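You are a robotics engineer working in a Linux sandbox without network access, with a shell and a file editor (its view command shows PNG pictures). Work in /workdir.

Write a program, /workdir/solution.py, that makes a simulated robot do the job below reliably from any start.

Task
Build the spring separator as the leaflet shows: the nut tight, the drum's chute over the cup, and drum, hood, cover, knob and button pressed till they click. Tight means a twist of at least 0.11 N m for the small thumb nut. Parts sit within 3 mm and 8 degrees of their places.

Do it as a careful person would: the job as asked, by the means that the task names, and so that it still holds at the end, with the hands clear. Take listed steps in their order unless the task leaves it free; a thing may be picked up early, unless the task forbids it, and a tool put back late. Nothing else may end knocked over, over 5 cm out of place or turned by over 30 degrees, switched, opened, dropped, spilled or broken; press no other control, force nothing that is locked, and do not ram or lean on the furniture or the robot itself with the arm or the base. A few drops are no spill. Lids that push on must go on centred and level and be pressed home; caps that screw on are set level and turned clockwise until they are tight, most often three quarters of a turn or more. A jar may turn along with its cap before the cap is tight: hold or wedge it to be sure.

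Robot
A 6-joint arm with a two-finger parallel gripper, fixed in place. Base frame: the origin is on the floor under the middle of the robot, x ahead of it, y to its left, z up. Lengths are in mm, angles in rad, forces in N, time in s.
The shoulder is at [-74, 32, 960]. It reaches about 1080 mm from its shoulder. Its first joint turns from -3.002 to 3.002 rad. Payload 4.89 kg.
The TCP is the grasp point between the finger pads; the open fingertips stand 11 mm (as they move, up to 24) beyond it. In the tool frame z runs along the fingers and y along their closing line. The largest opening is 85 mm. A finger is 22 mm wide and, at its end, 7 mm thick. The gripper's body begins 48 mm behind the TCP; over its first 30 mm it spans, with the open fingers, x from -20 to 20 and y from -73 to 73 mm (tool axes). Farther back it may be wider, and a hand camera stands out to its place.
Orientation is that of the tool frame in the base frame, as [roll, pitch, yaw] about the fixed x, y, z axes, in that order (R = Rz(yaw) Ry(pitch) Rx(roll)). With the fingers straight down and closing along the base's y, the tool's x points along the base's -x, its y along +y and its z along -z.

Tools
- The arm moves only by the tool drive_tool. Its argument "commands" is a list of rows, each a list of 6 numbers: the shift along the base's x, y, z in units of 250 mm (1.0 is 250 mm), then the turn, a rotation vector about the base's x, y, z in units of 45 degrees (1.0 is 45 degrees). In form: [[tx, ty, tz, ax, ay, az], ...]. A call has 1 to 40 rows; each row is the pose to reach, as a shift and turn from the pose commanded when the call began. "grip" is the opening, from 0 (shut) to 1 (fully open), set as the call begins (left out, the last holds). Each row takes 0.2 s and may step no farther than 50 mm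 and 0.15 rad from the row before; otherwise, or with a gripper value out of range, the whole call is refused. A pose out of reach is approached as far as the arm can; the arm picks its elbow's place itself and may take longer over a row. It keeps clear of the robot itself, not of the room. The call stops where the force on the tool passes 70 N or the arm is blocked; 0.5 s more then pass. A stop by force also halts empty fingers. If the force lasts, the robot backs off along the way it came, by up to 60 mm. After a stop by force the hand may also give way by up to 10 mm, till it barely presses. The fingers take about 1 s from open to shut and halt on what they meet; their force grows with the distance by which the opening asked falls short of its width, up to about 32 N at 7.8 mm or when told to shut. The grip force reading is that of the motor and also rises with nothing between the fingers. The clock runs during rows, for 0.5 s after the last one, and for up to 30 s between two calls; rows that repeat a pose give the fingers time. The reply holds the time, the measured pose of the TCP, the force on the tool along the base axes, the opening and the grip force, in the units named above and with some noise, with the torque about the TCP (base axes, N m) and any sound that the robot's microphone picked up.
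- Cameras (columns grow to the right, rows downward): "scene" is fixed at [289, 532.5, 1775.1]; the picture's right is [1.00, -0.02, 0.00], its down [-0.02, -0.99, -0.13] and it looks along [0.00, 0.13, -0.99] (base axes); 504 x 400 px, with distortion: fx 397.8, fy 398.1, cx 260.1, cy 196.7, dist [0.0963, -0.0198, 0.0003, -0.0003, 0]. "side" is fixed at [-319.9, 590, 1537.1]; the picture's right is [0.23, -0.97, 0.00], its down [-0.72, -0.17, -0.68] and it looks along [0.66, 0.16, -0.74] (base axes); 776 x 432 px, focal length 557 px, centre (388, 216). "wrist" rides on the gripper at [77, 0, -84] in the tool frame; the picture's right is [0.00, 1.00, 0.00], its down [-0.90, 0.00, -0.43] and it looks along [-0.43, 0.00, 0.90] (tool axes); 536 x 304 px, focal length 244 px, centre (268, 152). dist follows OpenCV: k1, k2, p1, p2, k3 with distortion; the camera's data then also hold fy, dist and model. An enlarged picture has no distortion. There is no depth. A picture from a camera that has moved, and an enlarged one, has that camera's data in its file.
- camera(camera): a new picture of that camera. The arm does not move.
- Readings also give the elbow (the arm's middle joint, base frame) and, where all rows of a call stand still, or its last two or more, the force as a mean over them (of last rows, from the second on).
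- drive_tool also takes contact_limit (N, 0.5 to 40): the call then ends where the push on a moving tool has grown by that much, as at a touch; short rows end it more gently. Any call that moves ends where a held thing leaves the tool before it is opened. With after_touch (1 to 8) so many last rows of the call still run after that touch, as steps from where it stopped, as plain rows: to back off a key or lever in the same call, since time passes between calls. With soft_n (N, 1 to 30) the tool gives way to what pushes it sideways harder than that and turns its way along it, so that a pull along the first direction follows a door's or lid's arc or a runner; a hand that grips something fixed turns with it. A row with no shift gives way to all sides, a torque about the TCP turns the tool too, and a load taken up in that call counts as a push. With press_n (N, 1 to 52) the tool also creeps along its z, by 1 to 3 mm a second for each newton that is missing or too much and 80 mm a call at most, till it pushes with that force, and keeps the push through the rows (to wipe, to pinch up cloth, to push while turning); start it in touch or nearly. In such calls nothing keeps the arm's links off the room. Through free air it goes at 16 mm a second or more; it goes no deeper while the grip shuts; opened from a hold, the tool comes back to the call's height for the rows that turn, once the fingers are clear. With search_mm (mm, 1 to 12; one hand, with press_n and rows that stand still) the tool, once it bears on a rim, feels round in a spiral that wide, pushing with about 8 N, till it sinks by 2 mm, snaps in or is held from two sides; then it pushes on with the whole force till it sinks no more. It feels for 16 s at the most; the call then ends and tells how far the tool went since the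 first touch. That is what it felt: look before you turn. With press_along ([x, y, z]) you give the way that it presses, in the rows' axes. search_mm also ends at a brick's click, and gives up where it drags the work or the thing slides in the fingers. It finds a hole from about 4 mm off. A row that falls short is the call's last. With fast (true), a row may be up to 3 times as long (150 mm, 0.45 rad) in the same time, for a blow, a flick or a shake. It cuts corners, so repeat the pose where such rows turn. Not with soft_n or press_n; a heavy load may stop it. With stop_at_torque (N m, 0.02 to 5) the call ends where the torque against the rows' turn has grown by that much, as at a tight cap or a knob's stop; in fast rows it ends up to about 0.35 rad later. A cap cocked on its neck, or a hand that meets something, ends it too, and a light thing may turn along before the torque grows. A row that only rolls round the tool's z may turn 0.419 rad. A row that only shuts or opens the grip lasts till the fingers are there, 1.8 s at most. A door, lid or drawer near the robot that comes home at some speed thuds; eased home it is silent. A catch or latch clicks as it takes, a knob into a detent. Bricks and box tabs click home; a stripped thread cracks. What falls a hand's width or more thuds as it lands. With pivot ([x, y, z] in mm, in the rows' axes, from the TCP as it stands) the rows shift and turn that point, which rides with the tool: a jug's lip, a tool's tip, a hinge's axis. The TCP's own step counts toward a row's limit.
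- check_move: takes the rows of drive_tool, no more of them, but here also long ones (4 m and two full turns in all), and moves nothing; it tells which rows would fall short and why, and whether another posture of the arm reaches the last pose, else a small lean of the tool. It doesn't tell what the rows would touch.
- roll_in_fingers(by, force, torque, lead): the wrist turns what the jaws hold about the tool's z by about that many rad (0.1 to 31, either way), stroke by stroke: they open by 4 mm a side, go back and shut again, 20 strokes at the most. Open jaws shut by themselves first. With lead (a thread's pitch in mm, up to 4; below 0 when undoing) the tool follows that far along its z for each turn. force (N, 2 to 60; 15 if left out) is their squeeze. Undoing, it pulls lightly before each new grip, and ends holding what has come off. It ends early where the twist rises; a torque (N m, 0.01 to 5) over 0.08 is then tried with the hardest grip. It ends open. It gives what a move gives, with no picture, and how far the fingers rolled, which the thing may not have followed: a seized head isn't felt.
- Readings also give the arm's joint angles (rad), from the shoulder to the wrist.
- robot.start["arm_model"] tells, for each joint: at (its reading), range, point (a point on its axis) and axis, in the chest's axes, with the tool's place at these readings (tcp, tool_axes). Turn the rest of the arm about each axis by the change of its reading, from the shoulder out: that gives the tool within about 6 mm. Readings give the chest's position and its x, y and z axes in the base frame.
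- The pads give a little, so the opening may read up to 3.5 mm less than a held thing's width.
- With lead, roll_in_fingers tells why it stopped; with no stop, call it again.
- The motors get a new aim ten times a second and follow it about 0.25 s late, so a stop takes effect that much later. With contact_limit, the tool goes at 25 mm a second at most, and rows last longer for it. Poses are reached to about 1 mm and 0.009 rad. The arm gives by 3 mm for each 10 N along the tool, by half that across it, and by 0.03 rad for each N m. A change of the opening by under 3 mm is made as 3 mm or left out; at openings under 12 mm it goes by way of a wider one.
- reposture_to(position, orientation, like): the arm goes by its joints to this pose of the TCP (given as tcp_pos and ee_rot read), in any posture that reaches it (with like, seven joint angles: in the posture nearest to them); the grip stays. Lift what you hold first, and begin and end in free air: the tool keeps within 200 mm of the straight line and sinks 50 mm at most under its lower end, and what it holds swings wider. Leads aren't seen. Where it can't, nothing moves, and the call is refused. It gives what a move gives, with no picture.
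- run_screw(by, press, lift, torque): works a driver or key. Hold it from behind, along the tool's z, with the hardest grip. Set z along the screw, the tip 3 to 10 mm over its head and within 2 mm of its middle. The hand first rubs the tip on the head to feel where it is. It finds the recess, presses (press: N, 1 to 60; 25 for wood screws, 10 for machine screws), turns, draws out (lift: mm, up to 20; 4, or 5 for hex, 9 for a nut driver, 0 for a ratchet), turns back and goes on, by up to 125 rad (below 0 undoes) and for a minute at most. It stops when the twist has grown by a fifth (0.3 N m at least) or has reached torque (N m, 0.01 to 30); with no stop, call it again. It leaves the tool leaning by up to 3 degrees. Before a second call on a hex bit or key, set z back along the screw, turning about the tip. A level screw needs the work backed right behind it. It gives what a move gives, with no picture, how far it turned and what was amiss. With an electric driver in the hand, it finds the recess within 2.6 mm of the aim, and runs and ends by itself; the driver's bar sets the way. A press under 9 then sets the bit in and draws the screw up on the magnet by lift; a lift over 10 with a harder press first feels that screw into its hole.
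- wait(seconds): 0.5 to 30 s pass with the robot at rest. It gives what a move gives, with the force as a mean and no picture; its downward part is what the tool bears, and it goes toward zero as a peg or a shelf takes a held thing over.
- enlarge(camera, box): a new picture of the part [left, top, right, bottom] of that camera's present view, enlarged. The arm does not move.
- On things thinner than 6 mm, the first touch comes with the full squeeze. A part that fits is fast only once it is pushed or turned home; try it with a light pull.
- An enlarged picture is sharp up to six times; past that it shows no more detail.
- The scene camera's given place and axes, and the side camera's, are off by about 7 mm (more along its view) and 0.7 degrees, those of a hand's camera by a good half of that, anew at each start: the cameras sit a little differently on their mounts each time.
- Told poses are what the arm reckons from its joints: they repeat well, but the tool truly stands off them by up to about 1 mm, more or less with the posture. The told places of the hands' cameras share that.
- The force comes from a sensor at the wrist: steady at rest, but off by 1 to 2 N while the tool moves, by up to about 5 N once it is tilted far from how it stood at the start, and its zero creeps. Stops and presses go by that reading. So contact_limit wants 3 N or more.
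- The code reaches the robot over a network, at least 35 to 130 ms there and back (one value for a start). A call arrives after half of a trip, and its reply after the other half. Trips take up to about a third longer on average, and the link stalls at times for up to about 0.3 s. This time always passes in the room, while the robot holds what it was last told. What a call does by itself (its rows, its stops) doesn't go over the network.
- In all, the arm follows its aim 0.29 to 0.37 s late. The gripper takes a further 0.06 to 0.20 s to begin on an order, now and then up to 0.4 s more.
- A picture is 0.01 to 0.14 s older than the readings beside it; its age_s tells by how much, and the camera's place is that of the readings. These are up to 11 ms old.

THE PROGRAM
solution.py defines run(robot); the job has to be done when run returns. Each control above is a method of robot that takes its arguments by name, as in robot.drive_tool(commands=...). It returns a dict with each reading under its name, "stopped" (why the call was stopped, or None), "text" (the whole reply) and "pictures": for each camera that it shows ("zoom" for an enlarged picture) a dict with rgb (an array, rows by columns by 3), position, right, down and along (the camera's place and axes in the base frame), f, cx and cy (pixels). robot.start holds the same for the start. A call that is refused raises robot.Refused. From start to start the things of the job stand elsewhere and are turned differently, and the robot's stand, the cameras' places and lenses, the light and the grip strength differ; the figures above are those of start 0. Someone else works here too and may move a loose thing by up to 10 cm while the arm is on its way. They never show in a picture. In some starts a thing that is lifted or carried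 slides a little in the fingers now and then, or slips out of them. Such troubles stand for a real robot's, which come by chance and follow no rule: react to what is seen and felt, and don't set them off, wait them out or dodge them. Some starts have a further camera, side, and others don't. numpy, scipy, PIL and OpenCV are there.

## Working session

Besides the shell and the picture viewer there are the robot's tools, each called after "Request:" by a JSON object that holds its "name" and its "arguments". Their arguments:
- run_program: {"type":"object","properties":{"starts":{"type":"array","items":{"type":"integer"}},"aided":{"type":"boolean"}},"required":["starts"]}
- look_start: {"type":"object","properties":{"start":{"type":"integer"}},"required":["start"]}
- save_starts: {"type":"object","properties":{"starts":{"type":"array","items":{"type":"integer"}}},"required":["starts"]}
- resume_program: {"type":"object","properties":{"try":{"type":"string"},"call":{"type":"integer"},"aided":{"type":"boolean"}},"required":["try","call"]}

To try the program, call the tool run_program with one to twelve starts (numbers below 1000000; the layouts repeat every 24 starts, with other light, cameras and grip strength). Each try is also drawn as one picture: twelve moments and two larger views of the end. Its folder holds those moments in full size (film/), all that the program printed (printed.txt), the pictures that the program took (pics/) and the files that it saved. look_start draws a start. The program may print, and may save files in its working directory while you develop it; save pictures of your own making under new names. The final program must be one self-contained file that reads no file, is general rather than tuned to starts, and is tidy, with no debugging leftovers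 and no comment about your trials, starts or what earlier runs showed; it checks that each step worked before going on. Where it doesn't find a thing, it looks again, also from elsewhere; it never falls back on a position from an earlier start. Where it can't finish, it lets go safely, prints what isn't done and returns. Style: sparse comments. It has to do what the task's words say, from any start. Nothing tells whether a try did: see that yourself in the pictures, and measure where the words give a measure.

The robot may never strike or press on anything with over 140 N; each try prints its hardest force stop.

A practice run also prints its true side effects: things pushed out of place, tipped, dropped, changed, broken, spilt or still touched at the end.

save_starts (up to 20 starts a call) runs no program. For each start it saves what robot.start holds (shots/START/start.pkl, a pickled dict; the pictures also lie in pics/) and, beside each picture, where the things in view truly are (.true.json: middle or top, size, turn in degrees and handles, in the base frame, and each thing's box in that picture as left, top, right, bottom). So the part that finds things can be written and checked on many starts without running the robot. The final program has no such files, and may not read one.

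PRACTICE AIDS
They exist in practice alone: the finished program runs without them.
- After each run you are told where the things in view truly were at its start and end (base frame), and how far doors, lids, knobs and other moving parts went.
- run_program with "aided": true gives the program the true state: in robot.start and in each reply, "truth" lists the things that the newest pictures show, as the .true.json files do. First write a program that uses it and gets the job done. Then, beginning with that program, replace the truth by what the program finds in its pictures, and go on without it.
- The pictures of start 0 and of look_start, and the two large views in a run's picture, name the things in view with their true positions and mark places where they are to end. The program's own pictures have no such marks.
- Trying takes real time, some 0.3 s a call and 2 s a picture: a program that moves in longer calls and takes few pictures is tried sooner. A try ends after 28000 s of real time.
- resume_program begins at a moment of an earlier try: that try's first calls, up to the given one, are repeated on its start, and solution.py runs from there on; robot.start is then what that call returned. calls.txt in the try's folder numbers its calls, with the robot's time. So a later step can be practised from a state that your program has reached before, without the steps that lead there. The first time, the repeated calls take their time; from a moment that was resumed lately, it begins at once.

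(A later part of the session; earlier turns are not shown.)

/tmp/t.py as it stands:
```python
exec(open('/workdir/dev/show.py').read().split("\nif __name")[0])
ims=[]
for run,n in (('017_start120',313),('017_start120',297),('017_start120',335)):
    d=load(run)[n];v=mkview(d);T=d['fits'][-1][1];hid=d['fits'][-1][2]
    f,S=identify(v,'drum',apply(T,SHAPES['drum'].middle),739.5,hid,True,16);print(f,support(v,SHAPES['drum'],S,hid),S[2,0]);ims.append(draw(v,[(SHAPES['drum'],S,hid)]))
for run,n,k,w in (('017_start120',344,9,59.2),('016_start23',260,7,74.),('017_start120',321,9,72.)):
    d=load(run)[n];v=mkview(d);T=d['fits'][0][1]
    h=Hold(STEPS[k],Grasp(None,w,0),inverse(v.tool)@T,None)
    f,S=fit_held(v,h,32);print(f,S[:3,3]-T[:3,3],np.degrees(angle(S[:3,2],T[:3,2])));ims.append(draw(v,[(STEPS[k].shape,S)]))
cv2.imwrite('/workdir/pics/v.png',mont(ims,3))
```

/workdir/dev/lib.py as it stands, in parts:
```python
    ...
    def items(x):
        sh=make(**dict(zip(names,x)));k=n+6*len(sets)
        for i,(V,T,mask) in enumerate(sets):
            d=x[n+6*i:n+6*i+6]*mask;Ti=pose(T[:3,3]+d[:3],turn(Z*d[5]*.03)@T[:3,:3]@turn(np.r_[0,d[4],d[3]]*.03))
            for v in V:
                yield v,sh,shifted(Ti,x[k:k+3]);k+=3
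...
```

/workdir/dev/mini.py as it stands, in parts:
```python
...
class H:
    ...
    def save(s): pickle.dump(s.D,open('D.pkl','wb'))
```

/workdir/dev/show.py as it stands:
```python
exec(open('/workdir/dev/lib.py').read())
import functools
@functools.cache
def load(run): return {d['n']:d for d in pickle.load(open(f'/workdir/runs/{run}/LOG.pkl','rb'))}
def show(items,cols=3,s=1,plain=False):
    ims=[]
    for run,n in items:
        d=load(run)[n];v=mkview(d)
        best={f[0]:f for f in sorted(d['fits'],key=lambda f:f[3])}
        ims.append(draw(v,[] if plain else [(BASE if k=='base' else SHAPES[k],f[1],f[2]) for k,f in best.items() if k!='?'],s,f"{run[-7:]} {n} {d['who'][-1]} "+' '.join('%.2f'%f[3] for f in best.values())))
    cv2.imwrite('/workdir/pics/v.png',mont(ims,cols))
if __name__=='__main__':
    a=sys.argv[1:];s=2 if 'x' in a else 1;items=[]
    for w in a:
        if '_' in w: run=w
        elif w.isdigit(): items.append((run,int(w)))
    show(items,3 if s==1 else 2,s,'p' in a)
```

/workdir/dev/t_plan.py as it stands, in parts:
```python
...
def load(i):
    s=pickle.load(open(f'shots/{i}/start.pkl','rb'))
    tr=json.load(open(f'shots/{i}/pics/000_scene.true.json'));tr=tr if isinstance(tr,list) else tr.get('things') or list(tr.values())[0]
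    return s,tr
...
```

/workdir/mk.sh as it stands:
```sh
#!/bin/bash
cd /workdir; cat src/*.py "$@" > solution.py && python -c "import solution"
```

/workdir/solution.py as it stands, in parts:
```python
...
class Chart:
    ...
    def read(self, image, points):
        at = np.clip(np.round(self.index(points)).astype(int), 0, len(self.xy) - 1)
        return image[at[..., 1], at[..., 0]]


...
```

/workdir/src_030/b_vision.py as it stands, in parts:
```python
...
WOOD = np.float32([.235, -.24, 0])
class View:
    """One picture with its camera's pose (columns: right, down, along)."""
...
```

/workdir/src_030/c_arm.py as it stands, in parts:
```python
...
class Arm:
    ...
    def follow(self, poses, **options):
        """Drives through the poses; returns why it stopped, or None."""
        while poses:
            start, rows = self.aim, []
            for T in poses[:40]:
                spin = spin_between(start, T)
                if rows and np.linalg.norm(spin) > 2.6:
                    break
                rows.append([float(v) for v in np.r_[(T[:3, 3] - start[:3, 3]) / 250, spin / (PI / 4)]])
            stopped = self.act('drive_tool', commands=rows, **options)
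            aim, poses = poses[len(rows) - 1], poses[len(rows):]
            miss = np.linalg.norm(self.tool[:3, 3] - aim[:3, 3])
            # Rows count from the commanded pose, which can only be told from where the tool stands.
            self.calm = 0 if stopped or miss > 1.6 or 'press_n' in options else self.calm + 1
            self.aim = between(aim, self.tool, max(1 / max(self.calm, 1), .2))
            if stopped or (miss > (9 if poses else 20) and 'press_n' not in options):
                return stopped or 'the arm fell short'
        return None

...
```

```bash
cd /workdir && for s in $(seq 7212 7223); do d=runs/035_start$s; echo -n "$s:$(grep -c wait $d/calls.txt) "; done; echo; awk '{printf "%s:%s ", $1,$4} END{print ""}' runs/035_start7212/calls.txt | sed 's/drive_tool/d/g; s/enlarge/e/g; s/camera/c/g' | cut -c1-600; ls runs/035_start7212/pics | grep png | head -60 | sed 's/.png//' | tr '\n' ' '
python - <<'E'
from PIL import Image
import glob
fs=sorted(glob.glob('runs/035_start7212/pics/*.png'))
fs=[f for f in fs if not f.endswith('000_side.png')]
sel=fs[0:2]+fs[3:9]+fs[10:11]+fs[19:26]
W=Image.new('RGB',(400*4,260*4))
for i,f in enumerate(sel[:16]): W.paste(Image.open(f).convert('RGB').resize((400,260)),(400*(i%4),260*(i//4)))
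W.save('pics/v.png');print([f.split('/')[-1] for f in sel])
E
```

```text
7212:0 7213:0 7214:0 7215:0 7216:0 7217:0 7218:0 7219:0 7220:0 7221:0 7222:0 7223:0 
1:c 2:e 3:d 4:e 5:d 6:e 7:d 8:d 9:e 10:e 11:d 12:c 13:e 14:e 15:e 16:e 17:e 18:e 19:e 20:e 21:e 22:e 23:d 24:e 25:d 26:d 27:e 28:e 29:e 30:e 31:d 32:c 33:e 34:e 35:e 36:e 37:e 38:e 39:e 40:e 41:e 42:e 43:d 44:e 45:d 46:d 47:e 48:e 49:d 50:e 51:e 52:e 53:e 54:d 55:e 56:d 57:d 58:e 59:d 60:e 61:d 62:e 63:d 64:d 65:e 66:d 67:d 68:e 69:d 70:e 71:d 72:e 73:d 74:d 75:e 76:e 77:e 78:e 79:d 80:e 81:e 82:e 83:e 84:d 85:e 86:e 87:e 88:e 89:d 90:e 91:e 92:e 93:e 94:d 95:e 96:e 97:e 98:e 99:d 100:e 101:e 102:e 103:e 104:d 105:e 106:e 107:e 108:e 109:d 110:c 111:e 112:e 113:e 114:e 115:e 116:e 117:e 118:e 
000_scene 000_side 000_wrist 001_scene 002_zoom 005_zoom 007_zoom 011_zoom 012_zoom 015_scene 016_zoom 017_zoom 018_zoom 019_zoom 020_zoom 021_zoom 022_zoom 023_zoom 024_zoom 025_zoom 028_zoom 031_zoom 032_zoom 033_zoom 034_zoom 037_scene 038_zoom 039_zoom 040_zoom 041_zoom 042_zoom 043_zoom 044_zoom 045_zoom 046_zoom 047_zoom 050_zoom 053_zoom 054_zoom 057_zoom 058_zoom 059_zoom 060_zoom 062_zoom 066_zoom 069_zoom 071_zoom 075_zoom 079_zoom 081_zoom 084_zoom 088_zoom 089_zoom 090_zoom 091_zoom 093_zoom 094_zoom 095_zoom 096_zoom 098_zoom ['000_scene.png', '000_wrist.png', '002_zoom.png', '005_zoom.png', '007_zoom.png', '011_zoom.png', '012_zoom.png', '015_scene.png', '017_zoom.png', '028_zoom.png', '031_zoom.png', '032_zoom.png', '033_zoom.png', '034_zoom.png', '037_scene.png', '038_zoom.png']
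```

View /workdir/pics/v.png

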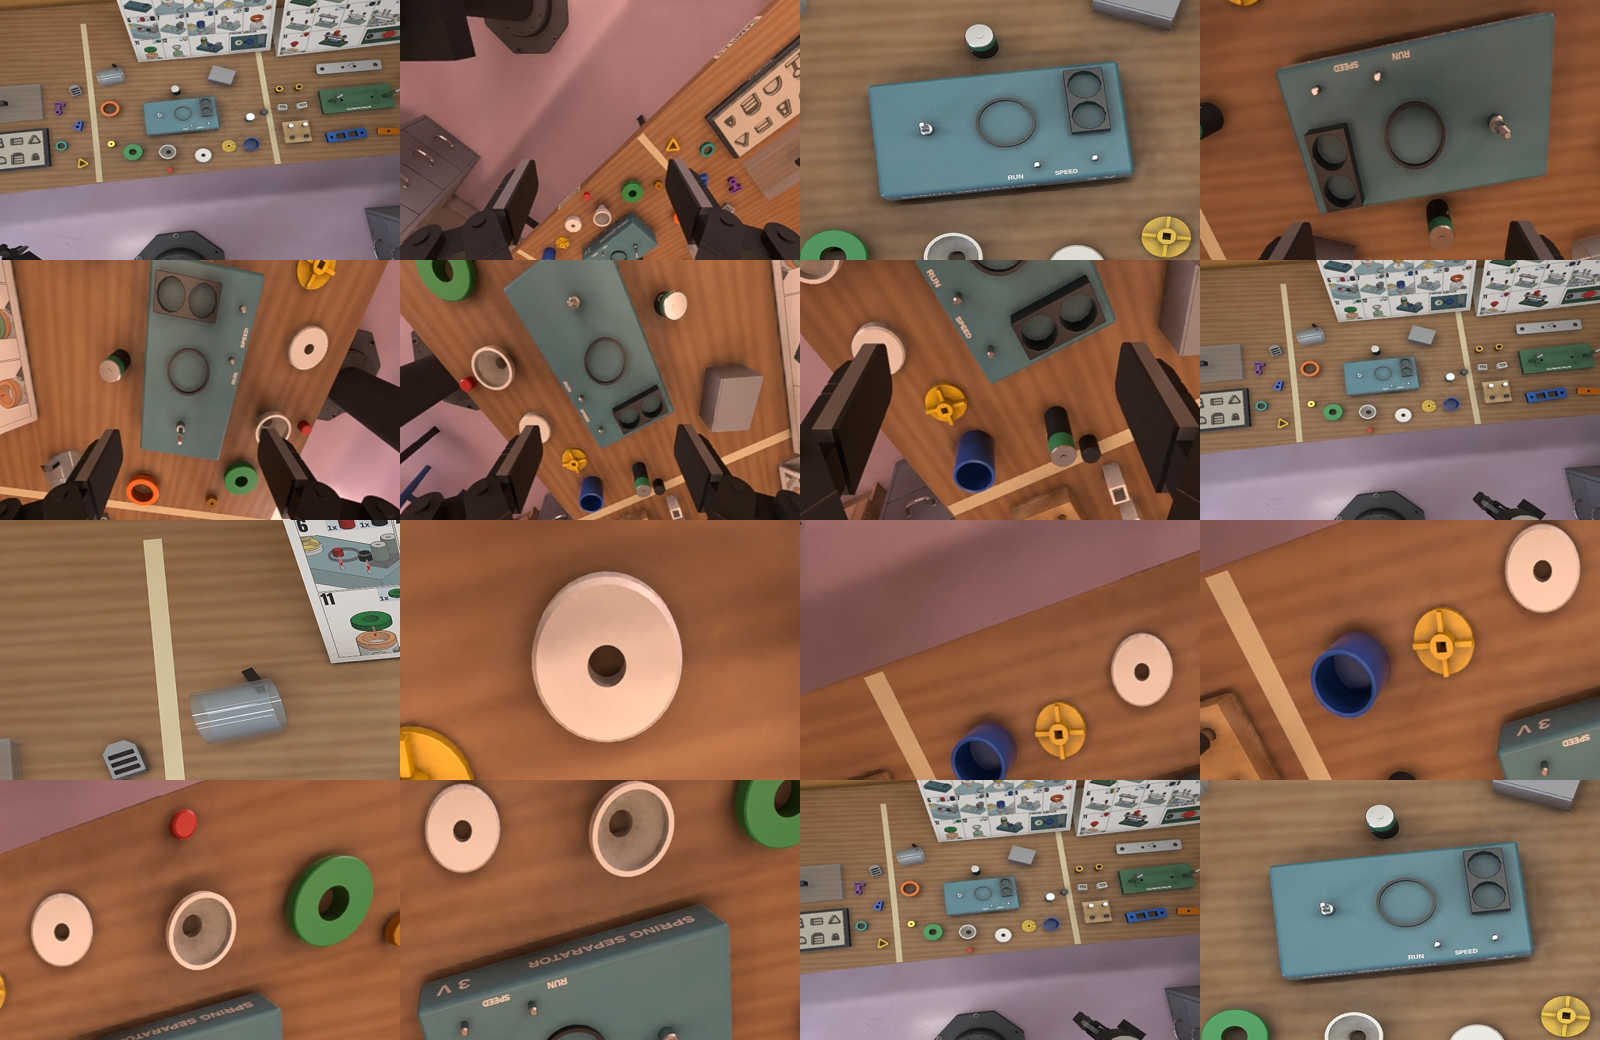

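```bash
cd /workdir && cat src/b_vision.py
```

```text
# ---------------------------------------------------------------- pictures and outline fitting

WOOD = np.float32([.235, -.24, 0])


class View:
    """One picture with its camera's pose (columns: right, down, along)."""

    def __init__(self, picture, T=None):
        self.rgb = np.ascontiguousarray(picture['rgb'])
        self.f = picture['f']
        self.centre = np.array([picture['cx'], picture['cy']]) - .5
        self.size = np.array(self.rgb.shape[1::-1])
        axes = np.stack([picture[k] for k in ('right', 'down', 'along')], 1)
        self.told = pose(picture['position'], Rotation.from_matrix(axes).as_matrix())
        self.T = self.told if T is None else T
        if np.any(picture.get('dist', 0)):
            K = np.array([[self.f, 0, self.centre[0]], [0, picture.get('fy', self.f), self.centre[1]], [0, 0, 1]])
            plain = K.copy()
            plain[1, 1] = self.f
            self.rgb = cv2.undistort(self.rgb, K, np.asarray(picture['dist'], float), None, plain)
        lab = cv2.cvtColor(self.rgb.astype(np.float32) / 255, cv2.COLOR_RGB2Lab)
        self.lab = cv2.GaussianBlur(lab * np.float32([1, 1.4, 1.4]), (0, 0), .8)
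        self.hand = []
        self.blurs, self.paints = {}, {}

    @property
    def eye(self):
        return self.T[:3, 3]

    @cached_property
    def tint(self):
        """Per pixel: red against green, blue against green, and lightness; balanced on the table's wood."""
        r, g, b = np.moveaxis(np.log(cv2.GaussianBlur(np.float32(self.rgb), (0, 0), .8) + 8), -1, 0)
        tint = np.stack([r - g, b - g, (r + g + b) / 3], -1)
        some = tint[::4, ::4].reshape(-1, 3)
        wood = np.float32([.28, -.27, np.median(some[:, 2])])
        for within in (.16, .11, .07, .05):
            near = np.linalg.norm(some[:, :2] - wood[:2], axis=1) < within
            if near.mean() > .04:
                wood = np.median(some[near], 0)
        return tint - wood + WOOD

    @cached_property
    def colours(self):
        """Hue (degrees), saturation and lightness."""
        u, v, light = np.moveaxis(self.tint, -1, 0)
        return np.degrees(np.arctan2(v, u)), np.hypot(u, v), light

    def blurred(self, by):
        if by not in self.blurs:
            self.blurs[by] = cv2.GaussianBlur(self.lab, (0, 0), by)
        return self.blurs[by]

    def mask(self, solids, grow=0):
        """The pixels that the solids cover."""
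        mask = np.zeros(self.rgb.shape[:2], np.uint8)
        for solid in solids:
            uv = np.clip(self.project(solid), -2e4, 2e4)
            cv2.fillConvexPoly(mask, np.int32(np.round(uv[hull_order(uv)])), 1)
        return cv2.dilate(mask, np.ones((2 * grow + 1,) * 2)) > 0

    def project(self, points):
        q = (points - self.eye) @ self.T[:3, :3]
        return q[..., :2] / np.maximum(q[..., 2:], 1.) * self.f + self.centre

    def scale(self, point):
        return self.f / max((point - self.eye) @ self.T[:3, 2], 1.)

    def holds(self, uv, border=3):
        u, v = uv[..., 0], uv[..., 1]
        return (u > border) & (v > border) & (u < self.size[0] - 1 - border) & (v < self.size[1] - 1 - border)

    def pull(self, points, normals):
        """How far each point moves along its normal in the picture, per mm in the room."""
        q = (points - self.eye) @ self.T[:3, :3]
        g = np.c_[normals, -(normals * q[:, :2]).sum(1) / q[:, 2]] * (self.f / q[:, 2:])
        return g @ self.T[:3, :3].T

    def contrast(self, uv, normals, reach, step=.5):
        """The edge strength along each normal, from -reach to reach px."""
        s = np.arange(-reach - 1, reach + 1 + step / 2, step)
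        along = np.c_[-normals[:, 1], normals[:, 0]]
        at = uv[:, None] + normals[:, None] * s[None, :, None]
        colour = sum(sample(self.lab, at + k * along[:, None]) for k in (-1.5, 0, 1.5)) / 3
        n = int(round(1 / step))
        return s[n:-n], np.linalg.norm(colour[:, 2 * n:] - colour[:, :-2 * n], axis=2) / 2


def sample(image, uv):
    uv = np.float32(uv)
    flat = uv if uv.ndim == 3 else uv[None]
    out = cv2.remap(image, flat[..., 0], flat[..., 1], cv2.INTER_LINEAR, borderMode=cv2.BORDER_REPLICATE)
    return out if uv.ndim == 3 else out[0]


def hull_order(uv):
    return cv2.convexHull(np.float32(uv), returnPoints=False)[:, 0]


def depth_in(hull, uv):
    """How far inside a convex polygon the points lie, in px."""
    side = unit(np.roll(hull, -1, 0) - hull)
    return (side[:, 0] * (uv[:, 1:] - hull[:, 1]) - side[:, 1] * (uv[:, :1] - hull[:, 0])).min(1)


def trace(view, points, step):
    """Evenly spaced samples along a closed line: their places in the room and normals in the picture."""
    uv = view.project(points)
    side = np.roll(uv, -1, 0) - uv
    length = np.maximum(np.linalg.norm(side, axis=1), 1e-6)
    ends = np.r_[0, np.cumsum(length)]
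    s = np.arange(step / 2, ends[-1], max(step, ends[-1] / 160))
    i = np.searchsorted(ends, s, 'right') - 1
    t = ((s - ends[i]) / length[i])[:, None]
    return points[i] * (1 - t) + np.roll(points, -1, 0)[i] * t, side[i, ::-1] * [1, -1] / length[i, None]


def outline(view, shape, T, blockers=(), step=4.):
    """The shape's edges that the view should show."""
    rims = [s[hull_order(view.project(s))] for s in shape.at(T)]
    hulls = [view.project(r) for r in rims[:len(shape.solids)]]
    points, normals = [], []
    for i, rim in enumerate(rims):
        p, n = trace(view, rim, step)
        uv, keep = view.project(p), np.ones(len(p), bool)
        for j, hull in enumerate(hulls):
            if j != i and not (shape.piled and j == 0):
                keep &= depth_in(hull, uv) < -1
        points.append(p[keep])
        normals.append(n[keep])
    for loop, side in shape.loops:
        loop = apply(T, loop)
        p, n = trace(view, loop, step)
        facing = unit(p - loop.mean(0)) if side is None else T[:3, :3] @ side
        keep = (unit(view.eye - p) * facing).sum(1) > .15
        points.append(p[keep])
        normals.append(n[keep])
    points, normals = np.vstack(points), np.vstack(normals)
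    uv = view.project(points)
    keep = view.holds(uv)
    for solid in [*blockers, *view.hand]:
        seen = view.project(solid)
        keep &= (depth_in(seen[hull_order(seen)], uv) < -2.5) | (points[:, 2] > solid[:, 2].max())
    return points[keep], normals[keep]


def find_edges(view, points, normals, reach):
    """Per sample, the offset in px of the clearest edge nearby, and its strength."""
    s, g = view.contrast(view.project(points), normals, reach + 1)
    peak = (g[:, 1:-1] >= g[:, :-2]) & (g[:, 1:-1] > g[:, 2:])
    worth = peak * np.sqrt(g[:, 1:-1]) * np.exp(-(s[1:-1] / reach) ** 2)
    j, i = worth.argmax(1) + 1, np.arange(len(points))
    a, b, c = g[i, j - 1], g[i, j], g[i, j + 1]
    fine = np.clip(.5 * (a - c) / np.minimum(a - 2 * b + c, -1e-6), -1, 1)
    return s[j] + fine * .5, b * (worth.max(1) > 0)


def edge_terms(view, shape, T, blockers, reach):
    points, normals = outline(view, shape, T, blockers)
    if len(points) < 8:
        return np.zeros((0, 3)), np.zeros((0, 3)), np.zeros(0), np.zeros(0)
    offset, strength = find_edges(view, points, normals, reach)
    weight = (strength > .7) / (1 + (offset / max(reach / 3, .7)) ** 2)
    return points, view.pull(points, normals), offset, weight


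def borne_out(view, shape, T, blockers=(), within=1.6):
    """For each of the shape's edge samples, how strongly the picture shows it."""
    points, normals = outline(view, shape, T, blockers)
    if len(points) < 10:
        return np.zeros(10)
    offset, strength = find_edges(view, points, normals, 2 * within + 1)
    return strength * (abs(offset) < within)


def support(view, shape, T, blockers=(), within=1.6):
    return float(np.mean(borne_out(view, shape, T, blockers, within) > .7))


def slide_search(view, shape, T, ways, span, blockers=(), step=None):
    """The shift along the ways, within span mm, that lays the outline on the strongest edges."""
    scale = view.scale(T[:3, 3])
    step = step or max(1.5 / scale, span / 25)
    coarse = max(1., round(step * scale / .75) / 2)
    points, normals = outline(view, shape, T, blockers, 4 * coarse)
    if len(points) < 10:
        return T, 0.
    grid = np.arange(-span, span + step / 2, step)
    shifts = np.stack(np.meshgrid(*[grid] * len(ways)), -1).reshape(-1, len(ways)) @ np.array(ways)
    q = np.float32((points - view.eye) @ view.T[:3, :3]) + np.float32(shifts @ view.T[:3, :3])[:, None]
    at = q[..., :2] * (view.f / np.maximum(q[..., 2:], 1)) + np.float32(view.centre)
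    lab, across = view.blurred(.7 * coarse), np.float32(normals * coarse)
    change = sample(lab, at + across) - sample(lab, at - across)
    g = np.sqrt(np.einsum('ijk,ijk->ij', change, change))
    score = (g / (g + 6) * view.holds(at)).mean(1)
    best = score.argmax()
    return shifted(T, shifts[best]), float(score[best])


def refine(views, shape, T, spread, frame=np.eye(3), blockers=(), reaches=(8, 5, 3, 2, 2)):
    """Fits a pose. spread: how far it may move (mm) and turn (rad) along the frame's axes."""
    spread = np.asarray(spread, float)
    moved = np.zeros(6)
    for reach in reaches:
        pivot = apply(T, shape.middle)
        A, b = np.eye(6), -moved
        for view in views:
            points, g, offset, weight = edge_terms(view, shape, T, blockers, reach)
            J = np.c_[g @ frame, np.cross(points - pivot, g) @ frame] * spread
            weight = weight * .15
            A, b = A + J.T @ (J * weight[:, None]), b + J.T @ (offset * weight)
        step = np.linalg.solve(A, b)
        moved += step
        step = step * spread
        T = pose(pivot + frame @ step[:3], turn(frame @ step[3:])) @ pose(-pivot) @ T
    return T


def locate_base(view, T, span, hidden=(), lift=15):
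    """Fits the base to one view, from a guess that may be off by span mm, lift mm in height and a few degrees."""
    found = [slide_search(view, BASE, S, [X, Y], span, hidden) for S in spun(T, np.radians([0, -2, 2, -4, 4]))]
    T = max(found, key=lambda pair: pair[1])[0]
    return refine([view], BASE, T, [8, 8, lift, 0, 0, .05], blockers=hidden, reaches=(12, 10, 8, 5, 3))


def mount_step(mount, base, sightings):
    """One step of the joint fit of camera mount and base. sightings: (view, on the base?, edge terms)."""
    prior = np.array([4, 4, 4, .008, .008, .008, 20, 20, 20, .1])
    off = inverse(Arm.MOUNT) @ mount
    A = np.diag(prior ** -2.)
    b = -np.r_[off[:3, 3], Rotation.from_matrix(off[:3, :3]).as_rotvec(), np.zeros(4)] / prior ** 2
    for view, on_base, (points, g, offset, weight) in sightings:
        R = view.T[:3, :3]
        J = np.c_[-g @ R, -np.cross(points - view.eye, g) @ R,
                  g * on_base, np.cross(points - base[:3, 3], g)[:, 2] * on_base]
        weight = weight * .15
        A, b = A + J.T @ (J * weight[:, None]), b + J.T @ (offset * weight)
    step = np.linalg.solve(A, b)
    mount = mount @ pose(step[:3], turn(step[3:6]))
    for view, _, _ in sightings:
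        view.T = view.tool @ mount
    return mount, pose(base[:3, 3] + step[6:9], turn(Z * step[9]) @ base[:3, :3])


def point_terms(view, points, uv):
    """Like edge_terms, for points whose places in the picture are known."""
    twice = np.repeat(points, 2, 0)
    g = view.pull(twice, np.tile(np.eye(2), (len(points), 1)))
    return twice, g, (uv - view.project(points)).ravel(), np.ones(len(twice))


def clearest(view, shape, poses):
    return max(poses, key=lambda T: np.minimum(borne_out(view, shape, T, within=1), 4).mean())


def fit_pads(view):
    """How well the open fingertips are seen; some of their corners, and where these are in the picture."""
    pads, axes = Shape([pad(view.width, side) for side in (-1, 1)]), view.tool[:3, :3]
    view.hand = [apply(view.tool, block(*span)) for side in (-1, 1) for span in
                 [((-12, 12), (side * 49.7, side * 70), (-30, 6)), ((-20, 20), (side * 40, side * 70), (-50, -16))]]
    found = [slide_search(view, pads, shifted(view.tool, axes @ (.6, y, z)), [axes[:, 2], axes[:, 0] / 2], 4, step=.4)
             for y in (-1.2, -.6, 0, .6, 1.2) for z in (-14, -7, 0, 7, 14)]
    seen = clearest(view, pads, [refine([view], pads, T, [1, 1, 2, 0, 0, .004], axes, reaches=(4, 3, 2, 2))
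                                 for T, _ in found])
    corners = pads.points[::8]
    return support(view, pads, seen), apply(view.tool, corners), view.project(apply(seen, corners))


def fit_mount(views, tips, base):
    """Fits the hand camera's mount and the base's pose together. tips: a view of the open fingers."""
    mount, body, marks = Arm.MOUNT, BASE.solids[0], []
    for view in views:
        view.T = view.tool @ mount
        heights = (-10, 0, 10) if marks else range(-36, 37, 12)
        base = clearest(view, BASE, [locate_base(view, shifted(base, Z * z), 36) for z in heights])
        marks.append(view.project(apply(base, body)))
    for reach in (0, 0, 6, 4, 3, 3):
        mount, base = mount_step(mount, base, [
            (view, 1, edge_terms(view, BASE, base, (), reach) if reach else point_terms(view, apply(base, body), uv))
            for view, uv in zip(views, marks)])
    # Rolling the hand tells all but the camera's height, which the fingertips give.
    tips.T = tips.tool @ mount
    quality, corners, marks = fit_pads(tips)
    for reach in (6, 3, 2):
        mount, base = mount_step(mount, base, [(tips, 0, point_terms(tips, corners, marks))] + [
            (view, 1, edge_terms(view, BASE, base, (), reach)) for view in views])
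    return mount, base, min(quality, *(support(view, BASE, base) for view in views))
```

```bash
cd /workdir && cat src/e_find.py; ls shots | wc -l; ls dev
```

```text
# ---------------------------------------------------------------- finding things

# Ranges of hue, saturation and lightness.
ANY = (-999, 999)
YELLOW, GREEN = ((-100, -62), (.42, 9), ANY), ((-170, -115), (.25, 9), ANY)
PAINTS = {
    'base': [((138, 180), (.14, .55), (-.7, .7))],
    'disc': [(ANY, (0, .13), (.2, 9))],
    'rotor': [YELLOW],
    'nut': [YELLOW, ((-125, -62), (.1, 9), (.4, 9))],
    'battery': [(ANY, (0, .2), ANY), GREEN],
    'button': [((-24, 16), (.45, 9), ANY)],
    'knob': [(ANY, (0, .26), (-9, -.1)), (ANY, (0, .15), (-9, .3))],
    'cover': [(ANY, (0, .16), (-.6, .6))],
    'cup': [((78, 150), (.22, 9), ANY)],
    'drum': [(ANY, (0, .25), (-.4, .5))],
    'ring': [((-62, -25), (.5, 9), ANY), ((-62, -25), (.42, 9), (.1, 9))],
    'hood': [GREEN],
    'hopper': [(ANY, (0, .13), (-.25, 9))],
}
GLARING = ('disc', 'nut', 'battery', 'hopper')
UPSIDE_DOWN, ON_SIDE = turn(X * PI), turn(Y * PI / 2)


def painted(view, kind):
    if kind not in view.paints:
        view.paints[kind] = np.any([np.all([(c >= low) & (c <= high) for c, (low, high) in zip(view.colours, paint)], 0)
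                                    for paint in PAINTS[kind]], 0)
        if kind in GLARING:
            clipped = view.rgb > 243
            view.paints[kind] |= clipped[..., 0] & (clipped[..., 1] | (view.tint[..., 2] > .52))
    return view.paints[kind]


def stances(kind, fallen):
    """The ways in which a part may rest, each with the headings (degrees) worth telling apart."""
    all_round = np.arange(0, 360, 12)
    own = {'rotor': np.arange(0, 90, 10), 'cover': all_round[:15], 'drum': all_round}.get(kind, [0])
    found = [(np.eye(3), own)]
    if kind == 'drum':
        found += [(turn(Y * .39) @ turn(X * side * PI / 2), all_round) for side in (1, -1)]
    elif kind == 'cover':
        found += [(ON_SIDE, all_round), (ON_SIDE @ turn(Z * PI / 2), all_round)]
    elif fallen and kind in ('nut', 'battery', 'button', 'knob', 'cup', 'hopper'):
        found += [(turn(Y * 1.1) if kind == 'hopper' else ON_SIDE, all_round)]
    return found + [(UPSIDE_DOWN, own)] * fallen


def resting(shape, R, xy, floor):
    """The pose with these axes in which the shape's middle is over xy and it touches the floor."""
    return pose(np.r_[xy[:2] - (R @ shape.middle)[:2], floor - (shape.points @ R[2]).min()], R)


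def seen_from_above(view, chart, z, mask, hidden):
    """A mask of the view laid out on the chart at height z, and where it is known."""
    uv = view.project(chart.points(z))
    known = view.holds(uv) & (sample(np.float32(~view.mask([*hidden, *view.hand])), uv) > .5)
    return sample(np.float32(mask), uv) * known, np.float32(known)


def disc_kernel(radius):
    n = int(np.ceil(radius))
    return np.float32(np.hypot(*np.mgrid[-n:n + 1, -n:n + 1]) <= radius)


def stands_out(paint, known, cell, hole, radius):
    """For each cell, how much more paint a ring about it holds than the band around that ring."""
    n = int((radius * 1.3 + 10) / cell)
    far = np.hypot(*np.mgrid[-n:n + 1, -n:n + 1]) * cell
    ring, band = [np.float32(mask / mask.sum())
                  for mask in ((far >= hole) & (far <= radius), (far > radius) & (far <= radius * 1.3 + 10))]
    return cv2.filter2D(paint, -1, ring - band) * (cv2.filter2D(known, -1, ring) > .8)


def blobs(view, kind, chart, floor, hidden, count):
    """The clearest patches of the part's paint and size, as (worth, place)."""
    shape = SHAPES[kind]
    radius = 36. if kind in ('cover', 'drum') else shape.points[:, 0].max() + 1
    paint, known = seen_from_above(view, chart, floor + min(shape.height * .7, 35), painted(view, kind), hidden)
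    worth = stands_out(paint, known, chart.cell, 0, radius)
    if kind == 'drum':
        worth = np.maximum(worth, .7 * stands_out(paint, known, chart.cell, 25, 31))
    places = []
    while len(places) < count and worth.max() > (.3 if kind in ('cover', 'drum') else .2):
        places.append((worth.max(), chart.xy.reshape(-1, 2)[worth.argmax()]))
        worth[np.linalg.norm(chart.xy - places[-1][1], axis=2) < radius * 1.3 + 6] = 0
    return places


def paint_share(view, kind, T, hidden):
    """How well the outline is filled with the part's paint, and how little else lies around it."""
    bodies = SHAPES[kind].at(T)
    top = apply(T, SHAPES[kind].points)[:, 2].max()
    clear = ~view.mask([solid for solid in [*hidden, *view.hand] if solid[:, 2].max() > top])
    rim = max(int(2 * view.scale(T[:3, 3])), 1)
    inside, around = view.mask(bodies) & clear, view.mask(bodies, 3 * rim) & ~view.mask(bodies, rim) & clear
    if kind == 'drum':
        inside &= ~np.all([view.mask([apply(T, circle(26, z))]) for z in (0, 72)], 0)
    paint = painted(view, kind)
    filled = paint[inside].sum() / (inside.sum() + 1) / {'ring': .35, 'drum': .55}.get(kind, .7)
    return min(filled, 1) * (1 - paint[around].sum() / (around.sum() + 1))


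def best_fit(view, kind, poses, hidden):
    """The pose that the picture speaks for most, and before it how well the part is seen there."""
    fits = []
    for T in poses:
        shown = np.clip((borne_out(view, SHAPES[kind], T, hidden) - .5) / 1.5, 0, 1)
        bias = -.08 * (T[2, 2] < (-.9 if kind in ('cover', 'drum') else .9))
        if kind == 'drum':
            chute = view.tint[view.mask([apply(T, CHUTE)]), 2]
            bias += .3 * (np.sum(chute < -.35) / (len(chute) + 1) - .7)
        fits.append(((shown - .5 + bias).sum(), shown.mean(), T))
    _, share, T = max(fits, key=lambda fit: fit[0])
    return share * paint_share(view, kind, T, hidden), T


def settle(view, kind, T, hidden, span=4):
    """Fits a resting part whose pose is known to within span mm and a few degrees."""
    shape = SHAPES[kind]
    middle = apply(T, shape.middle)
    turning = kind in ('rotor', 'cover', 'drum') or not is_on_end(T)
    tries = [pose(middle, turn(Z * a)) @ pose(-middle) @ T for a in np.radians([0, -3, 3, -6, 6] if turning else [0])]
    T = max((slide_search(view, shape, S, [X, Y], span, hidden) for S in tries), key=lambda found: found[1])[0]
    reaches = np.maximum(np.array([1.5, 1, .6, .5]) * view.scale(middle), 2).round()
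    return refine([view], shape, T, [2, 2, 1, 0, 0, .1 * turning], blockers=hidden, reaches=reaches)


def identify(view, kind, xy, floor, hidden, fallen, span):
    """Fits the part near xy in each of its stances; returns how well the best one fits, and its pose."""
    shape, fits = SHAPES[kind], []
    step = max(1.5 / view.scale(np.r_[xy[:2], floor]), span / 9)
    for R, headings in stances(kind, fallen):
        found = [slide_search(view, shape, resting(shape, turn(Z * a) @ R, xy, floor), [X, Y], span, hidden, step)
                 for a in np.radians(headings)]
        fits += [settle(view, kind, T, hidden) for T, _ in sorted(found, key=lambda pair: -pair[1])[:4]]
    fit, T = best_fit(view, kind, fits, hidden)
    return find_chute(view, T, hidden) if kind == 'drum' and fallen and not is_on_end(T) else (fit, T)


def find_chute(view, T, hidden):
    """The best fit of the drum among all that share its tube."""
    rolled = [T @ end @ S for end in (pose(), pose(Z * 72, UPSIDE_DOWN)) for S in spun(pose(), ALL_WAYS)]
    return best_fit(view, 'drum', [S for S in rolled if S[2, 0] > -.4 or abs(S[2, 2]) > .3], hidden)


def jolts(view, kind, T):
    """Poses that look much like this one."""
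    shape = SHAPES[kind]
    middle = apply(T, shape.middle)
    ray = unit(middle - view.eye)
    across = unit(np.cross(ray, T[:3, 2]))
    turns = [axis * a for axis in (across, np.cross(ray, across)) for a in (-.2, .2)]
    turns += [across * PI, across * (PI - 2 * angle(ray, T[:3, 2])), -across * 2 * angle(ray, T[:3, 2])]
    turns += [T[:3, 2] * a for a in (-.5, .5) if kind == 'rotor']
    turns += [axis * a * PI / 2 for axis in T[:3, :3].T for a in (-1, 1) if kind == 'cover']
    return ([pose(middle, turn(v)) @ pose(-middle) @ T for v in turns]
            + [shifted(T, ray * by) for by in (-14, -6, 6, 14)])


def weigh(views, kind, T):
    """How much the views speak for a pose, how well the part is seen there, and the pose."""
    fit = np.mean([best_fit(view, kind, [T], ())[0] for view in views])
    edges = sum(len(outline(view, SHAPES[kind], T)[0]) for view in views)
    return fit * edges ** .3 * (1 + .04 * T[2, 2]), fit, T


def tumbled(views, kind, xy, floor):
    """The pose of a part near xy that may lean on other things in any way."""
    shape, view, found = SHAPES[kind], views[0], []
    reaches = np.maximum(np.array([3, 2, 1.5, 1, .6, .5]) * view.scale(np.r_[xy[:2], floor]), 2).round()

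    def polish(T):
        T = slide_search(view, shape, T, view.T[:3, :2].T, 6, step=1.2)[0]
        T = slide_search(views[1], shape, T, [unit(apply(T, shape.middle) - view.eye)], 24, step=1.5)[0]
        return weigh(views, kind, refine(views, shape, T, [5, 5, 10, .2, .2, .2], reaches=reaches))
    spins = np.radians({'rotor': (0, 30, 60), 'cover': range(0, 180, 30)}.get(kind, [0]))
    for k in range(120):
        R = turn(Z * 2.4 * k) @ turn(Y * np.arccos(1 - (k + .5) / 60)) @ turn(-Z * 2.4 * k)
        found += [slide_search(view, shape, resting(shape, R @ turn(Z * a), xy, floor), [X, Y], 16, step=2.7)
                  for a in spins]
    fits = [polish(T) for T, _ in sorted(found, key=lambda pair: -pair[1])[:16]]
    for _ in range(4):
        best = max(fits, key=lambda fit: fit[0])
        fits = [best] + [polish(T) for T in jolts(view, kind, best[2])]
        if max(fit[0] for fit in fits) < best[0] * 1.01:
            break
    T = max(fits, key=lambda fit: fit[0])[2]
    return find_chute(view, T, ())[1] if kind == 'drum' else T


def best_view(views, point):
    return min(views, key=lambda view: abs(view.project(point) / view.size - .5).max())


def is_seen_at(views, kind, T):
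    view = best_view(views, T[:3, 3])
    return best_fit(view, kind, [settle(view, kind, T, ())], ())[0] > .4


def sightings(views, kind, chart, floor, hidden=(), fallen=False):
    """All (fit, pose) for one kind of part, the best first."""
    found, tried = [], []
    for xy in [xy for view in views for _, xy in blobs(view, kind, chart, floor, hidden, 6)]:
        if all(np.linalg.norm(xy - other) > 10 for other in tried):
            tried.append(xy)
            view = best_view(views, np.r_[xy, floor + 20])
            found.append(identify(view, kind, xy, floor, hidden, fallen, 16 if fallen or kind == 'drum' else 10))
    return sorted(found, key=lambda fit: -fit[0])


def base_patch(view, floor):
    """How well a patch of the base's paint and size is seen, and its pose up to a half turn."""
    ahead = view.T[:3, 2]
    chart = Chart(view.eye + ahead * (floor - view.eye[2]) / ahead[2], .8 * (view.eye[2] - floor) + 150, 6)
    paint, known = seen_from_above(view, chart, floor + DECK, painted(view, 'base'), ())
    cells, found = np.stack(np.mgrid[-27:28, -27:28][::-1], -1) * chart.cell, []
    for a in np.radians(np.arange(0, 180, 5)):
        outside = (abs(cells @ turn(Z * a)[:2, :2]) - [110, 60]).max(-1)
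        inner = np.float32(np.clip(.5 - outside / chart.cell, 0, 1))
        worth = cv2.filter2D(paint - .3 * known, -1, inner) - cv2.filter2D(paint, -1, (outside < 24) * (1 - inner))
        where = chart.xy.reshape(-1, 2)[worth.argmax()]
        found.append((worth.max() / inner.sum(), pose(np.r_[where, floor], turn(Z * a))))
    return max(found, key=lambda fit: fit[0])


def spot_base(view, floors, lift=0):
    """The base's pose anywhere in the view, or None."""
    worth, T = max((base_patch(view, floor) for floor in floors), key=lambda fit: fit[0])
    if worth < .2:
        return None
    return clearest(view, BASE, [locate_base(view, S, 12, lift=lift) for S in spun(T, [0, PI])])


def share_out(found, middle):
    """Gives each name its own place among its sightings, so that they fit best together."""
    places, offers = [], {}
    fits = [(fit, row, name, T) for row, name in enumerate(found) for fit, T in found[name]]
    for fit, row, name, T in sorted(fits, key=lambda entry: -entry[0]):
        point = apply(T, shape_of(name).middle)
        column = next((i for i, other in enumerate(places) if apart(point, other) < 22), len(places))
        places += [point] * (column == len(places))
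        worth = fit - max(apart(point, middle) - 250, 0) / 400
        if worth > offers.get((row, column), [.25])[0]:
            offers[row, column] = worth, name, T
    table = np.zeros((len(found), len(places)))
    for cell, (worth, _, _) in offers.items():
        table[cell] = worth
    return dict(offers[cell][1:] for cell in zip(*linear_sum_assignment(table, maximize=True)) if cell in offers)


def bare(view):
    """Where the table's wood, or the tape on it, is seen."""
    u, v, light = np.moveaxis(view.tint - WOOD, -1, 0)
    wood = (abs(u) < .11) & (abs(v) < .13) & (light > -.7) & (light < .4)
    return wood | ((u > -.26) & (u < 0) & (abs(v) < .14) & (light > .1))


def map_table(views, chart, floor, known, unseen):
    """Distances (mm) to foreign things, to the foot of a leaflet (below 0 behind it) and to the table's edge."""
    def distance(mask):
        return cv2.distanceTransform(np.uint8(~mask), cv2.DIST_L2, 5).clip(0, 999) * chart.cell

    def morph(mask, how, radius):
        return cv2.morphologyEx(np.uint8(mask), how, np.uint8(disc_kernel(radius / chart.cell))) > 0
    free, seen = np.sum([seen_from_above(view, chart, floor, bare(view) | view.mask(known, 4), unseen)
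                         for view in views], 0)
    taken = morph(free <= .5 * seen, cv2.MORPH_OPEN, 3.6)
    top = np.zeros(taken.shape, np.uint8)
    inner = np.argwhere(distance(taken) > 20)[:, ::-1]
    if len(inner):
        cv2.fillConvexPoly(top, cv2.convexHull(np.int32(inner)), 1)
    big = morph(morph(taken & (seen > 0), cv2.MORPH_CLOSE, 8), cv2.MORPH_OPEN, 16)
    count, labels = cv2.connectedComponents(np.uint8(big))
    area, on_top = (np.bincount(labels.ravel(), share.ravel(), count) * chart.cell ** 2 for share in (big, big * top))
    tall = ((area > 8000) & (on_top > 1000))[labels]
    return distance(taken), distance(tall) - distance(~tall), distance(top == 0)
32
M.pkl
aided.py
cal.pkl
drops.py
e2.py
e3.py
e4.py
e5.py
efit.py
force_drag.py
g2.py
g3.py
g4.py
g5.py
g6.py
geo0.py
geo1.py
hook.py
inject.py
inject2.py
inject3.py
k0.pkl
lib.py
margins.py
mini.py
mkresume.py
mkset.py
mktum.py
mont.py
mount5.pkl
mount8.pkl
px.pkl
resume.py
sets.pkl
sets.py
sh.sh
show.py
stat.py
surveys.pkl
t_base.py
t_cal.py
t_col.py
t_col2.py
t_conv.py
t_crop.py
t_find.py
t_find2.py
t_holes.py
t_insp.py
t_insp2.py
t_kin.py
t_look.py
t_map.py
t_plan.py
t_plan2.py
t_ring.py
t_ring2.py
t_ring3.py
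t_scale.py
t_spot.py
t_start.py
t_stuck.py
t_tips.py
t_tum.py
t_wood.py
t_z.py
tips0.txt
tips1.txt
tips2.txt
tum.pkl
v1.py
v2.py
```

```bash
cd /workdir && cat > dev/t_cast.py <<'E'
import glob,json,sys,numpy as np,cv2,pickle
from PIL import Image
from multiprocessing import Pool
def tint(f):
    rgb=np.asarray(Image.open(f).convert('RGB'))
    r,g,b=np.moveaxis(np.log(cv2.GaussianBlur(np.float32(rgb),(0,0),.8)+8),-1,0)
    return np.stack([r-g,b-g,(r+g+b)/3],-1)[::4,::4].reshape(-1,3)
def old(some):
    wood=np.float32([.28,-.27,np.median(some[:,2])])
    for w in (.16,.11,.07,.05):
        near=np.linalg.norm(some[:,:2]-wood[:2],axis=1)<w
        if near.mean()>.04: wood=np.median(some[near],0)
    return wood
def mode(some):
    H,xe,ye=np.histogram2d(some[:,0],some[:,1],[np.arange(-.05,.8,.01),np.arange(-.75,.0,.01)])
    H=cv2.GaussianBlur(H,(0,0),2.5);i,j=np.unravel_index(H.argmax(),H.shape);w=np.array([xe[i]+.005,ye[j]+.005])
    near=np.linalg.norm(some[:,:2]-w,axis=1)<.05
    return np.median(some[near],0) if near.any() else np.r_[w,0]
def one(d):
    fs=sorted(glob.glob(d+'/pics/*_zoom.png'));out={'wrist':[],'scene':[]}
    for f in fs[:70]:
        j=json.load(open(f[:-4]+'.json'));cam='scene' if j['position'][2]>1400 else 'wrist'
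        s=tint(f);out[cam].append(np.r_[mode(s),old(s)])
    return d,{k:np.array(v) for k,v in out.items()}
if __name__=='__main__':
    ds={}
    for d in sorted(glob.glob('runs/*_start*')):
        if len(glob.glob(d+'/pics/*_zoom.png'))>60: ds[d.split('start')[1]]=d
    R=Pool(4).map(one,list(ds.values()));pickle.dump(R,open('dev/cast.pkl','wb'))
    for cam in ('wrist','scene'):
        rows=[(d,np.median(o[cam],0),np.mean(np.linalg.norm(o[cam][:,3:5]-np.median(o[cam][:,:2],0),axis=1)>.06)) for d,o in R if len(o[cam])]
        M=np.array([r[1] for r in rows]);print(cam,len(rows),'mean',M.mean(0).round(3),'sd',M.std(0).round(3),'min',M.min(0).round(2),'max',M.max(0).round(2))
        for d,m,bad in sorted(rows,key=lambda r:-np.hypot(r[1][0]-.28,r[1][1]+.27))[:8]: print('  ',d,m.round(2),'old off share %.2f'%bad)
E
nproc; cat runs/035_start7212/pics/028_zoom.json | head -c 600; echo; time python dev/t_cast.py
```

```text
2
{"position": [543.2, 277.8, 923.6], "right": [-0.5001, 0.866, -0.0009], "down": [0.7827, 0.4526, 0.4272], "along": [0.3704, 0.213, -0.9041], "f": 733.1, "cx": 269.8, "cy": 261.9, "age_s": 0.051}
wrist 136 mean [ 0.283 -0.271  4.646  0.282 -0.27   4.642] sd [0.035 0.041 0.133 0.03  0.038 0.135] min [ 0.21 -0.42  4.25  0.21 -0.38  4.26] max [ 0.47 -0.17  5.02  0.36 -0.17  5.02]
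   runs/035_start7212 [ 0.47 -0.42  4.6   0.26 -0.17  4.96] old off share 0.98
   runs/014_start14 [ 0.37 -0.36  4.63  0.36 -0.36  4.57] old off share 0.05
   runs/012_start5 [ 0.21 -0.17  4.66  0.21 -0.18  4.67] old off share 0.10
   runs/023_start2414 [ 0.35 -0.36  4.87  0.35 -0.35  4.84] old off share 0.12
   runs/017_start121 [ 0.3  -0.38  4.87  0.3  -0.38  4.86] old off share 0.05
   runs/030_start7203 [ 0.22 -0.2   4.59  0.22 -0.2   4.59] old off share 0.02
   runs/017_start129 [ 0.25 -0.18  4.49  0.25 -0.18  4.48] old off share 0.07
   runs/023_start2422 [ 0.33 -0.35  4.54  0.33 -0.34  4.54] old off share 0.08
scene 134 mean [ 0.27  -0.254  4.793  0.272 -0.258  4.788] sd [0.034 0.042 0.108 0.035 0.044 0.11 ] min [ 0.19 -0.36  4.54  0.19 -0.37  4.52] max [ 0.41 -0.13  5.1   0.41 -0.13  5.1 ]
   runs/017_start129 [ 0.21 -0.13  4.69  0.21 -0.13  4.69] old off share 0.09
   runs/019_start485 [ 0.41 -0.33  4.88  0.41 -0.33  4.89] old off share 0.10
   runs/018_start135 [ 0.2  -0.16  4.86  0.2  -0.16  4.86] old off share 0.07
   runs/030_start7203 [ 0.19 -0.18  4.83  0.19 -0.18  4.83] old off share 0.00
   runs/013_start9 [ 0.22 -0.16  4.95  0.22 -0.16  4.94] old off share 0.00
   runs/030_start7211 [ 0.21 -0.18  4.85  0.21 -0.18  4.85] old off share 0.00
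   runs/035_start7213 [ 0.21 -0.19  4.79  0.21 -0.19  4.79] old off share 0.00
   runs/016_start20 [ 0.2  -0.2   4.99  0.2  -0.2   4.99] old off share 0.00
real	1m8.030s
user	1m45.470s
sys	0m23.415s
```

```bash
cd /workdir && python - <<'E'
def sub(f,a,b):
    s=open(f).read();assert s.count(a)==1,(f,a,s.count(a));open(f,'w').write(s.replace(a,b))
sub('src/b_vision.py','''        self.hand = []
        self.blurs''','''        self.hand, self.wood = [], WOOD[:2]
        self.blurs''')
sub('src/b_vision.py','''    def tint(self):
        """Per pixel: red against green, blue against green, and lightness; balanced on the table's wood."""
        r, g, b = np.moveaxis(np.log(cv2.GaussianBlur(np.float32(self.rgb), (0, 0), .8) + 8), -1, 0)
        tint = np.stack([r - g, b - g, (r + g + b) / 3], -1)
        some = tint[::4, ::4].reshape(-1, 3)
        wood = np.float32([.28, -.27, np.median(some[:, 2])])
''','''    def raw_tint(self):
        """Per pixel: red against green, blue against green, and lightness."""
        r, g, b = np.moveaxis(np.log(cv2.GaussianBlur(np.float32(self.rgb), (0, 0), .8) + 8), -1, 0)
        return np.stack([r - g, b - g, (r + g + b) / 3], -1)

    @cached_property
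    def tint(self):
        """The tint balanced on the table's wood."""
        some = self.raw_tint[::4, ::4].reshape(-1, 3)
        wood = np.float32([*self.wood, np.median(some[:, 2])])
''')
sub('src/b_vision.py','return tint - wood + WOOD','return self.raw_tint - wood + WOOD')
sub('src/b_vision.py','''def sample(image, uv):''','''def wood_tint(some):
    """The commonest of these raw tints, those near the colour of wood counting most."""
    steps = np.arange(-1, 1, .01)
    counts = cv2.GaussianBlur(np.histogram2d(some[..., 0].ravel(), some[..., 1].ravel(), steps)[0], (0, 0), 4)
    tints = np.stack(np.meshgrid(*[steps[1:] - .005] * 2, indexing='ij'), -1)
    return tints.reshape(-1, 2)[np.argmax(counts * np.exp(-((tints - WOOD[:2]) ** 2).sum(-1) / .15))]


def sample(image, uv):''')
E
./mk.sh; cat > dev/t_cast2.py <<'E'
import sys;sys.path.insert(0,'/workdir')
from solution import *
import glob,json,pickle
from PIL import Image
R=pickle.load(open('dev/cast.pkl','rb'))
def V(f,gain):
    j=json.load(open(f[:-4]+'.json'));j['rgb']=np.uint8(np.clip(np.asarray(Image.open(f).convert('RGB'))*gain,0,255));return View(j)
E=[]
for d,o in R:
    if not len(o['scene']) or not glob.glob(d+'/pics/001_scene.png'): continue
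    ref=np.median(o['scene'][:,:2],0);row=[]
    for u,v in ((0,0),(.25,-.25),(-.25,.25),(.2,.2),(-.2,-.2)):
        w=V(d+'/pics/001_scene.png',np.exp([u,0,v]));h,k=w.size[::-1]//4
        row.append(np.linalg.norm(wood_tint(w.raw_tint[h:-h,k:-k])-ref-np.array([u,v])*.93))
    E.append((max(row),d,np.round(row,2)))
for e in sorted(E,key=lambda e:-e[0])[:14]: print(e[1:])
print(len(E),np.median([e[2] for e in E],0))
E
time python dev/t_cast2.py
```

```text
('runs/019_start485', array([0.  , 0.57, 0.01, 0.02, 0.01]))
('runs/014_start15', array([0.01, 0.36, 0.02, 0.01, 0.01]))
('runs/023_start2422', array([0.  , 0.34, 0.01, 0.02, 0.02]))
('runs/014_start14', array([0.01, 0.34, 0.01, 0.02, 0.02]))
('runs/022_start2408', array([0.  , 0.33, 0.02, 0.02, 0.01]))
('runs/018_start134', array([0.01, 0.33, 0.01, 0.01, 0.01]))
('runs/013_start4', array([0.01, 0.32, 0.02, 0.02, 0.02]))
('runs/024_start4800', array([0.01, 0.32, 0.01, 0.02, 0.01]))
('runs/035_start7220', array([0.01, 0.31, 0.02, 0.01, 0.01]))
('runs/021_start488', array([0.  , 0.05, 0.  , 0.01, 0.01]))
('runs/035_start7221', array([0.01, 0.02, 0.04, 0.03, 0.  ]))
('runs/017_start122', array([0.02, 0.03, 0.01, 0.01, 0.03]))
('runs/014_start3', array([0.01, 0.03, 0.01, 0.01, 0.02]))
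('runs/016_start21', array([0.01, 0.02, 0.02, 0.03, 0.01]))
133 [0.01 0.01 0.01 0.01 0.01]
real	0m17.175s
user	0m16.740s
sys	0m1.864s
```

```bash
cd /workdir && for p in .4 1 100; do sed "s#sum(-1) / .15#sum(-1) / $p#" solution.py > /tmp/sol_p.py; sed 's#from solution import#sys.path.insert(0,"/tmp");from sol_p import#; s/\[:14\]/[:5]/' dev/t_cast2.py > /tmp/t.py; echo prior $p; rm -rf /tmp/__pycache__; python /tmp/t.py; done; python - <<'E'
from PIL import Image
ds=['019_start485','014_start15','023_start2422','014_start14','022_start2408','018_start134']
W=Image.new('RGB',(420*3,320*2))
for i,d in enumerate(ds): W.paste(Image.open(f'runs/{d}/pics/001_scene.png').convert('RGB').resize((420,320)),(420*(i%3),320*(i//3)))
W.save('pics/v.png')
E
```

```text
prior .4
('runs/013_start4', array([0.01, 0.32, 0.02, 0.02, 0.02]))
('runs/021_start488', array([0.  , 0.04, 0.01, 0.01, 0.01]))
('runs/035_start7221', array([0.01, 0.01, 0.03, 0.03, 0.01]))
('runs/017_start122', array([0.02, 0.03, 0.01, 0.01, 0.03]))
('runs/024_start4810', array([0.  , 0.01, 0.03, 0.02, 0.01]))
133 [0.01 0.01 0.01 0.01 0.01]
prior 1
('runs/021_start488', array([0.  , 0.04, 0.01, 0.01, 0.01]))
('runs/035_start7221', array([0.01, 0.01, 0.03, 0.03, 0.01]))
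('runs/017_start122', array([0.02, 0.02, 0.01, 0.01, 0.03]))
('runs/024_start4810', array([0.  , 0.01, 0.03, 0.02, 0.01]))
('runs/030_start7206', array([0.02, 0.03, 0.01, 0.02, 0.02]))
133 [0.01 0.01 0.01 0.01 0.01]
prior 100
('runs/017_start122', array([0.02, 0.02, 0.01, 0.01, 0.03]))
('runs/024_start4810', array([0.  , 0.  , 0.03, 0.02, 0.01]))
('runs/021_start488', array([0.01, 0.03, 0.01, 0.01, 0.01]))
('runs/035_start7221', array([0.01, 0.01, 0.03, 0.02, 0.01]))
('runs/014_start3', array([0.01, 0.02, 0.02, 0.01, 0.02]))
133 [0.01 0.01 0.01 0.01 0.01]
```

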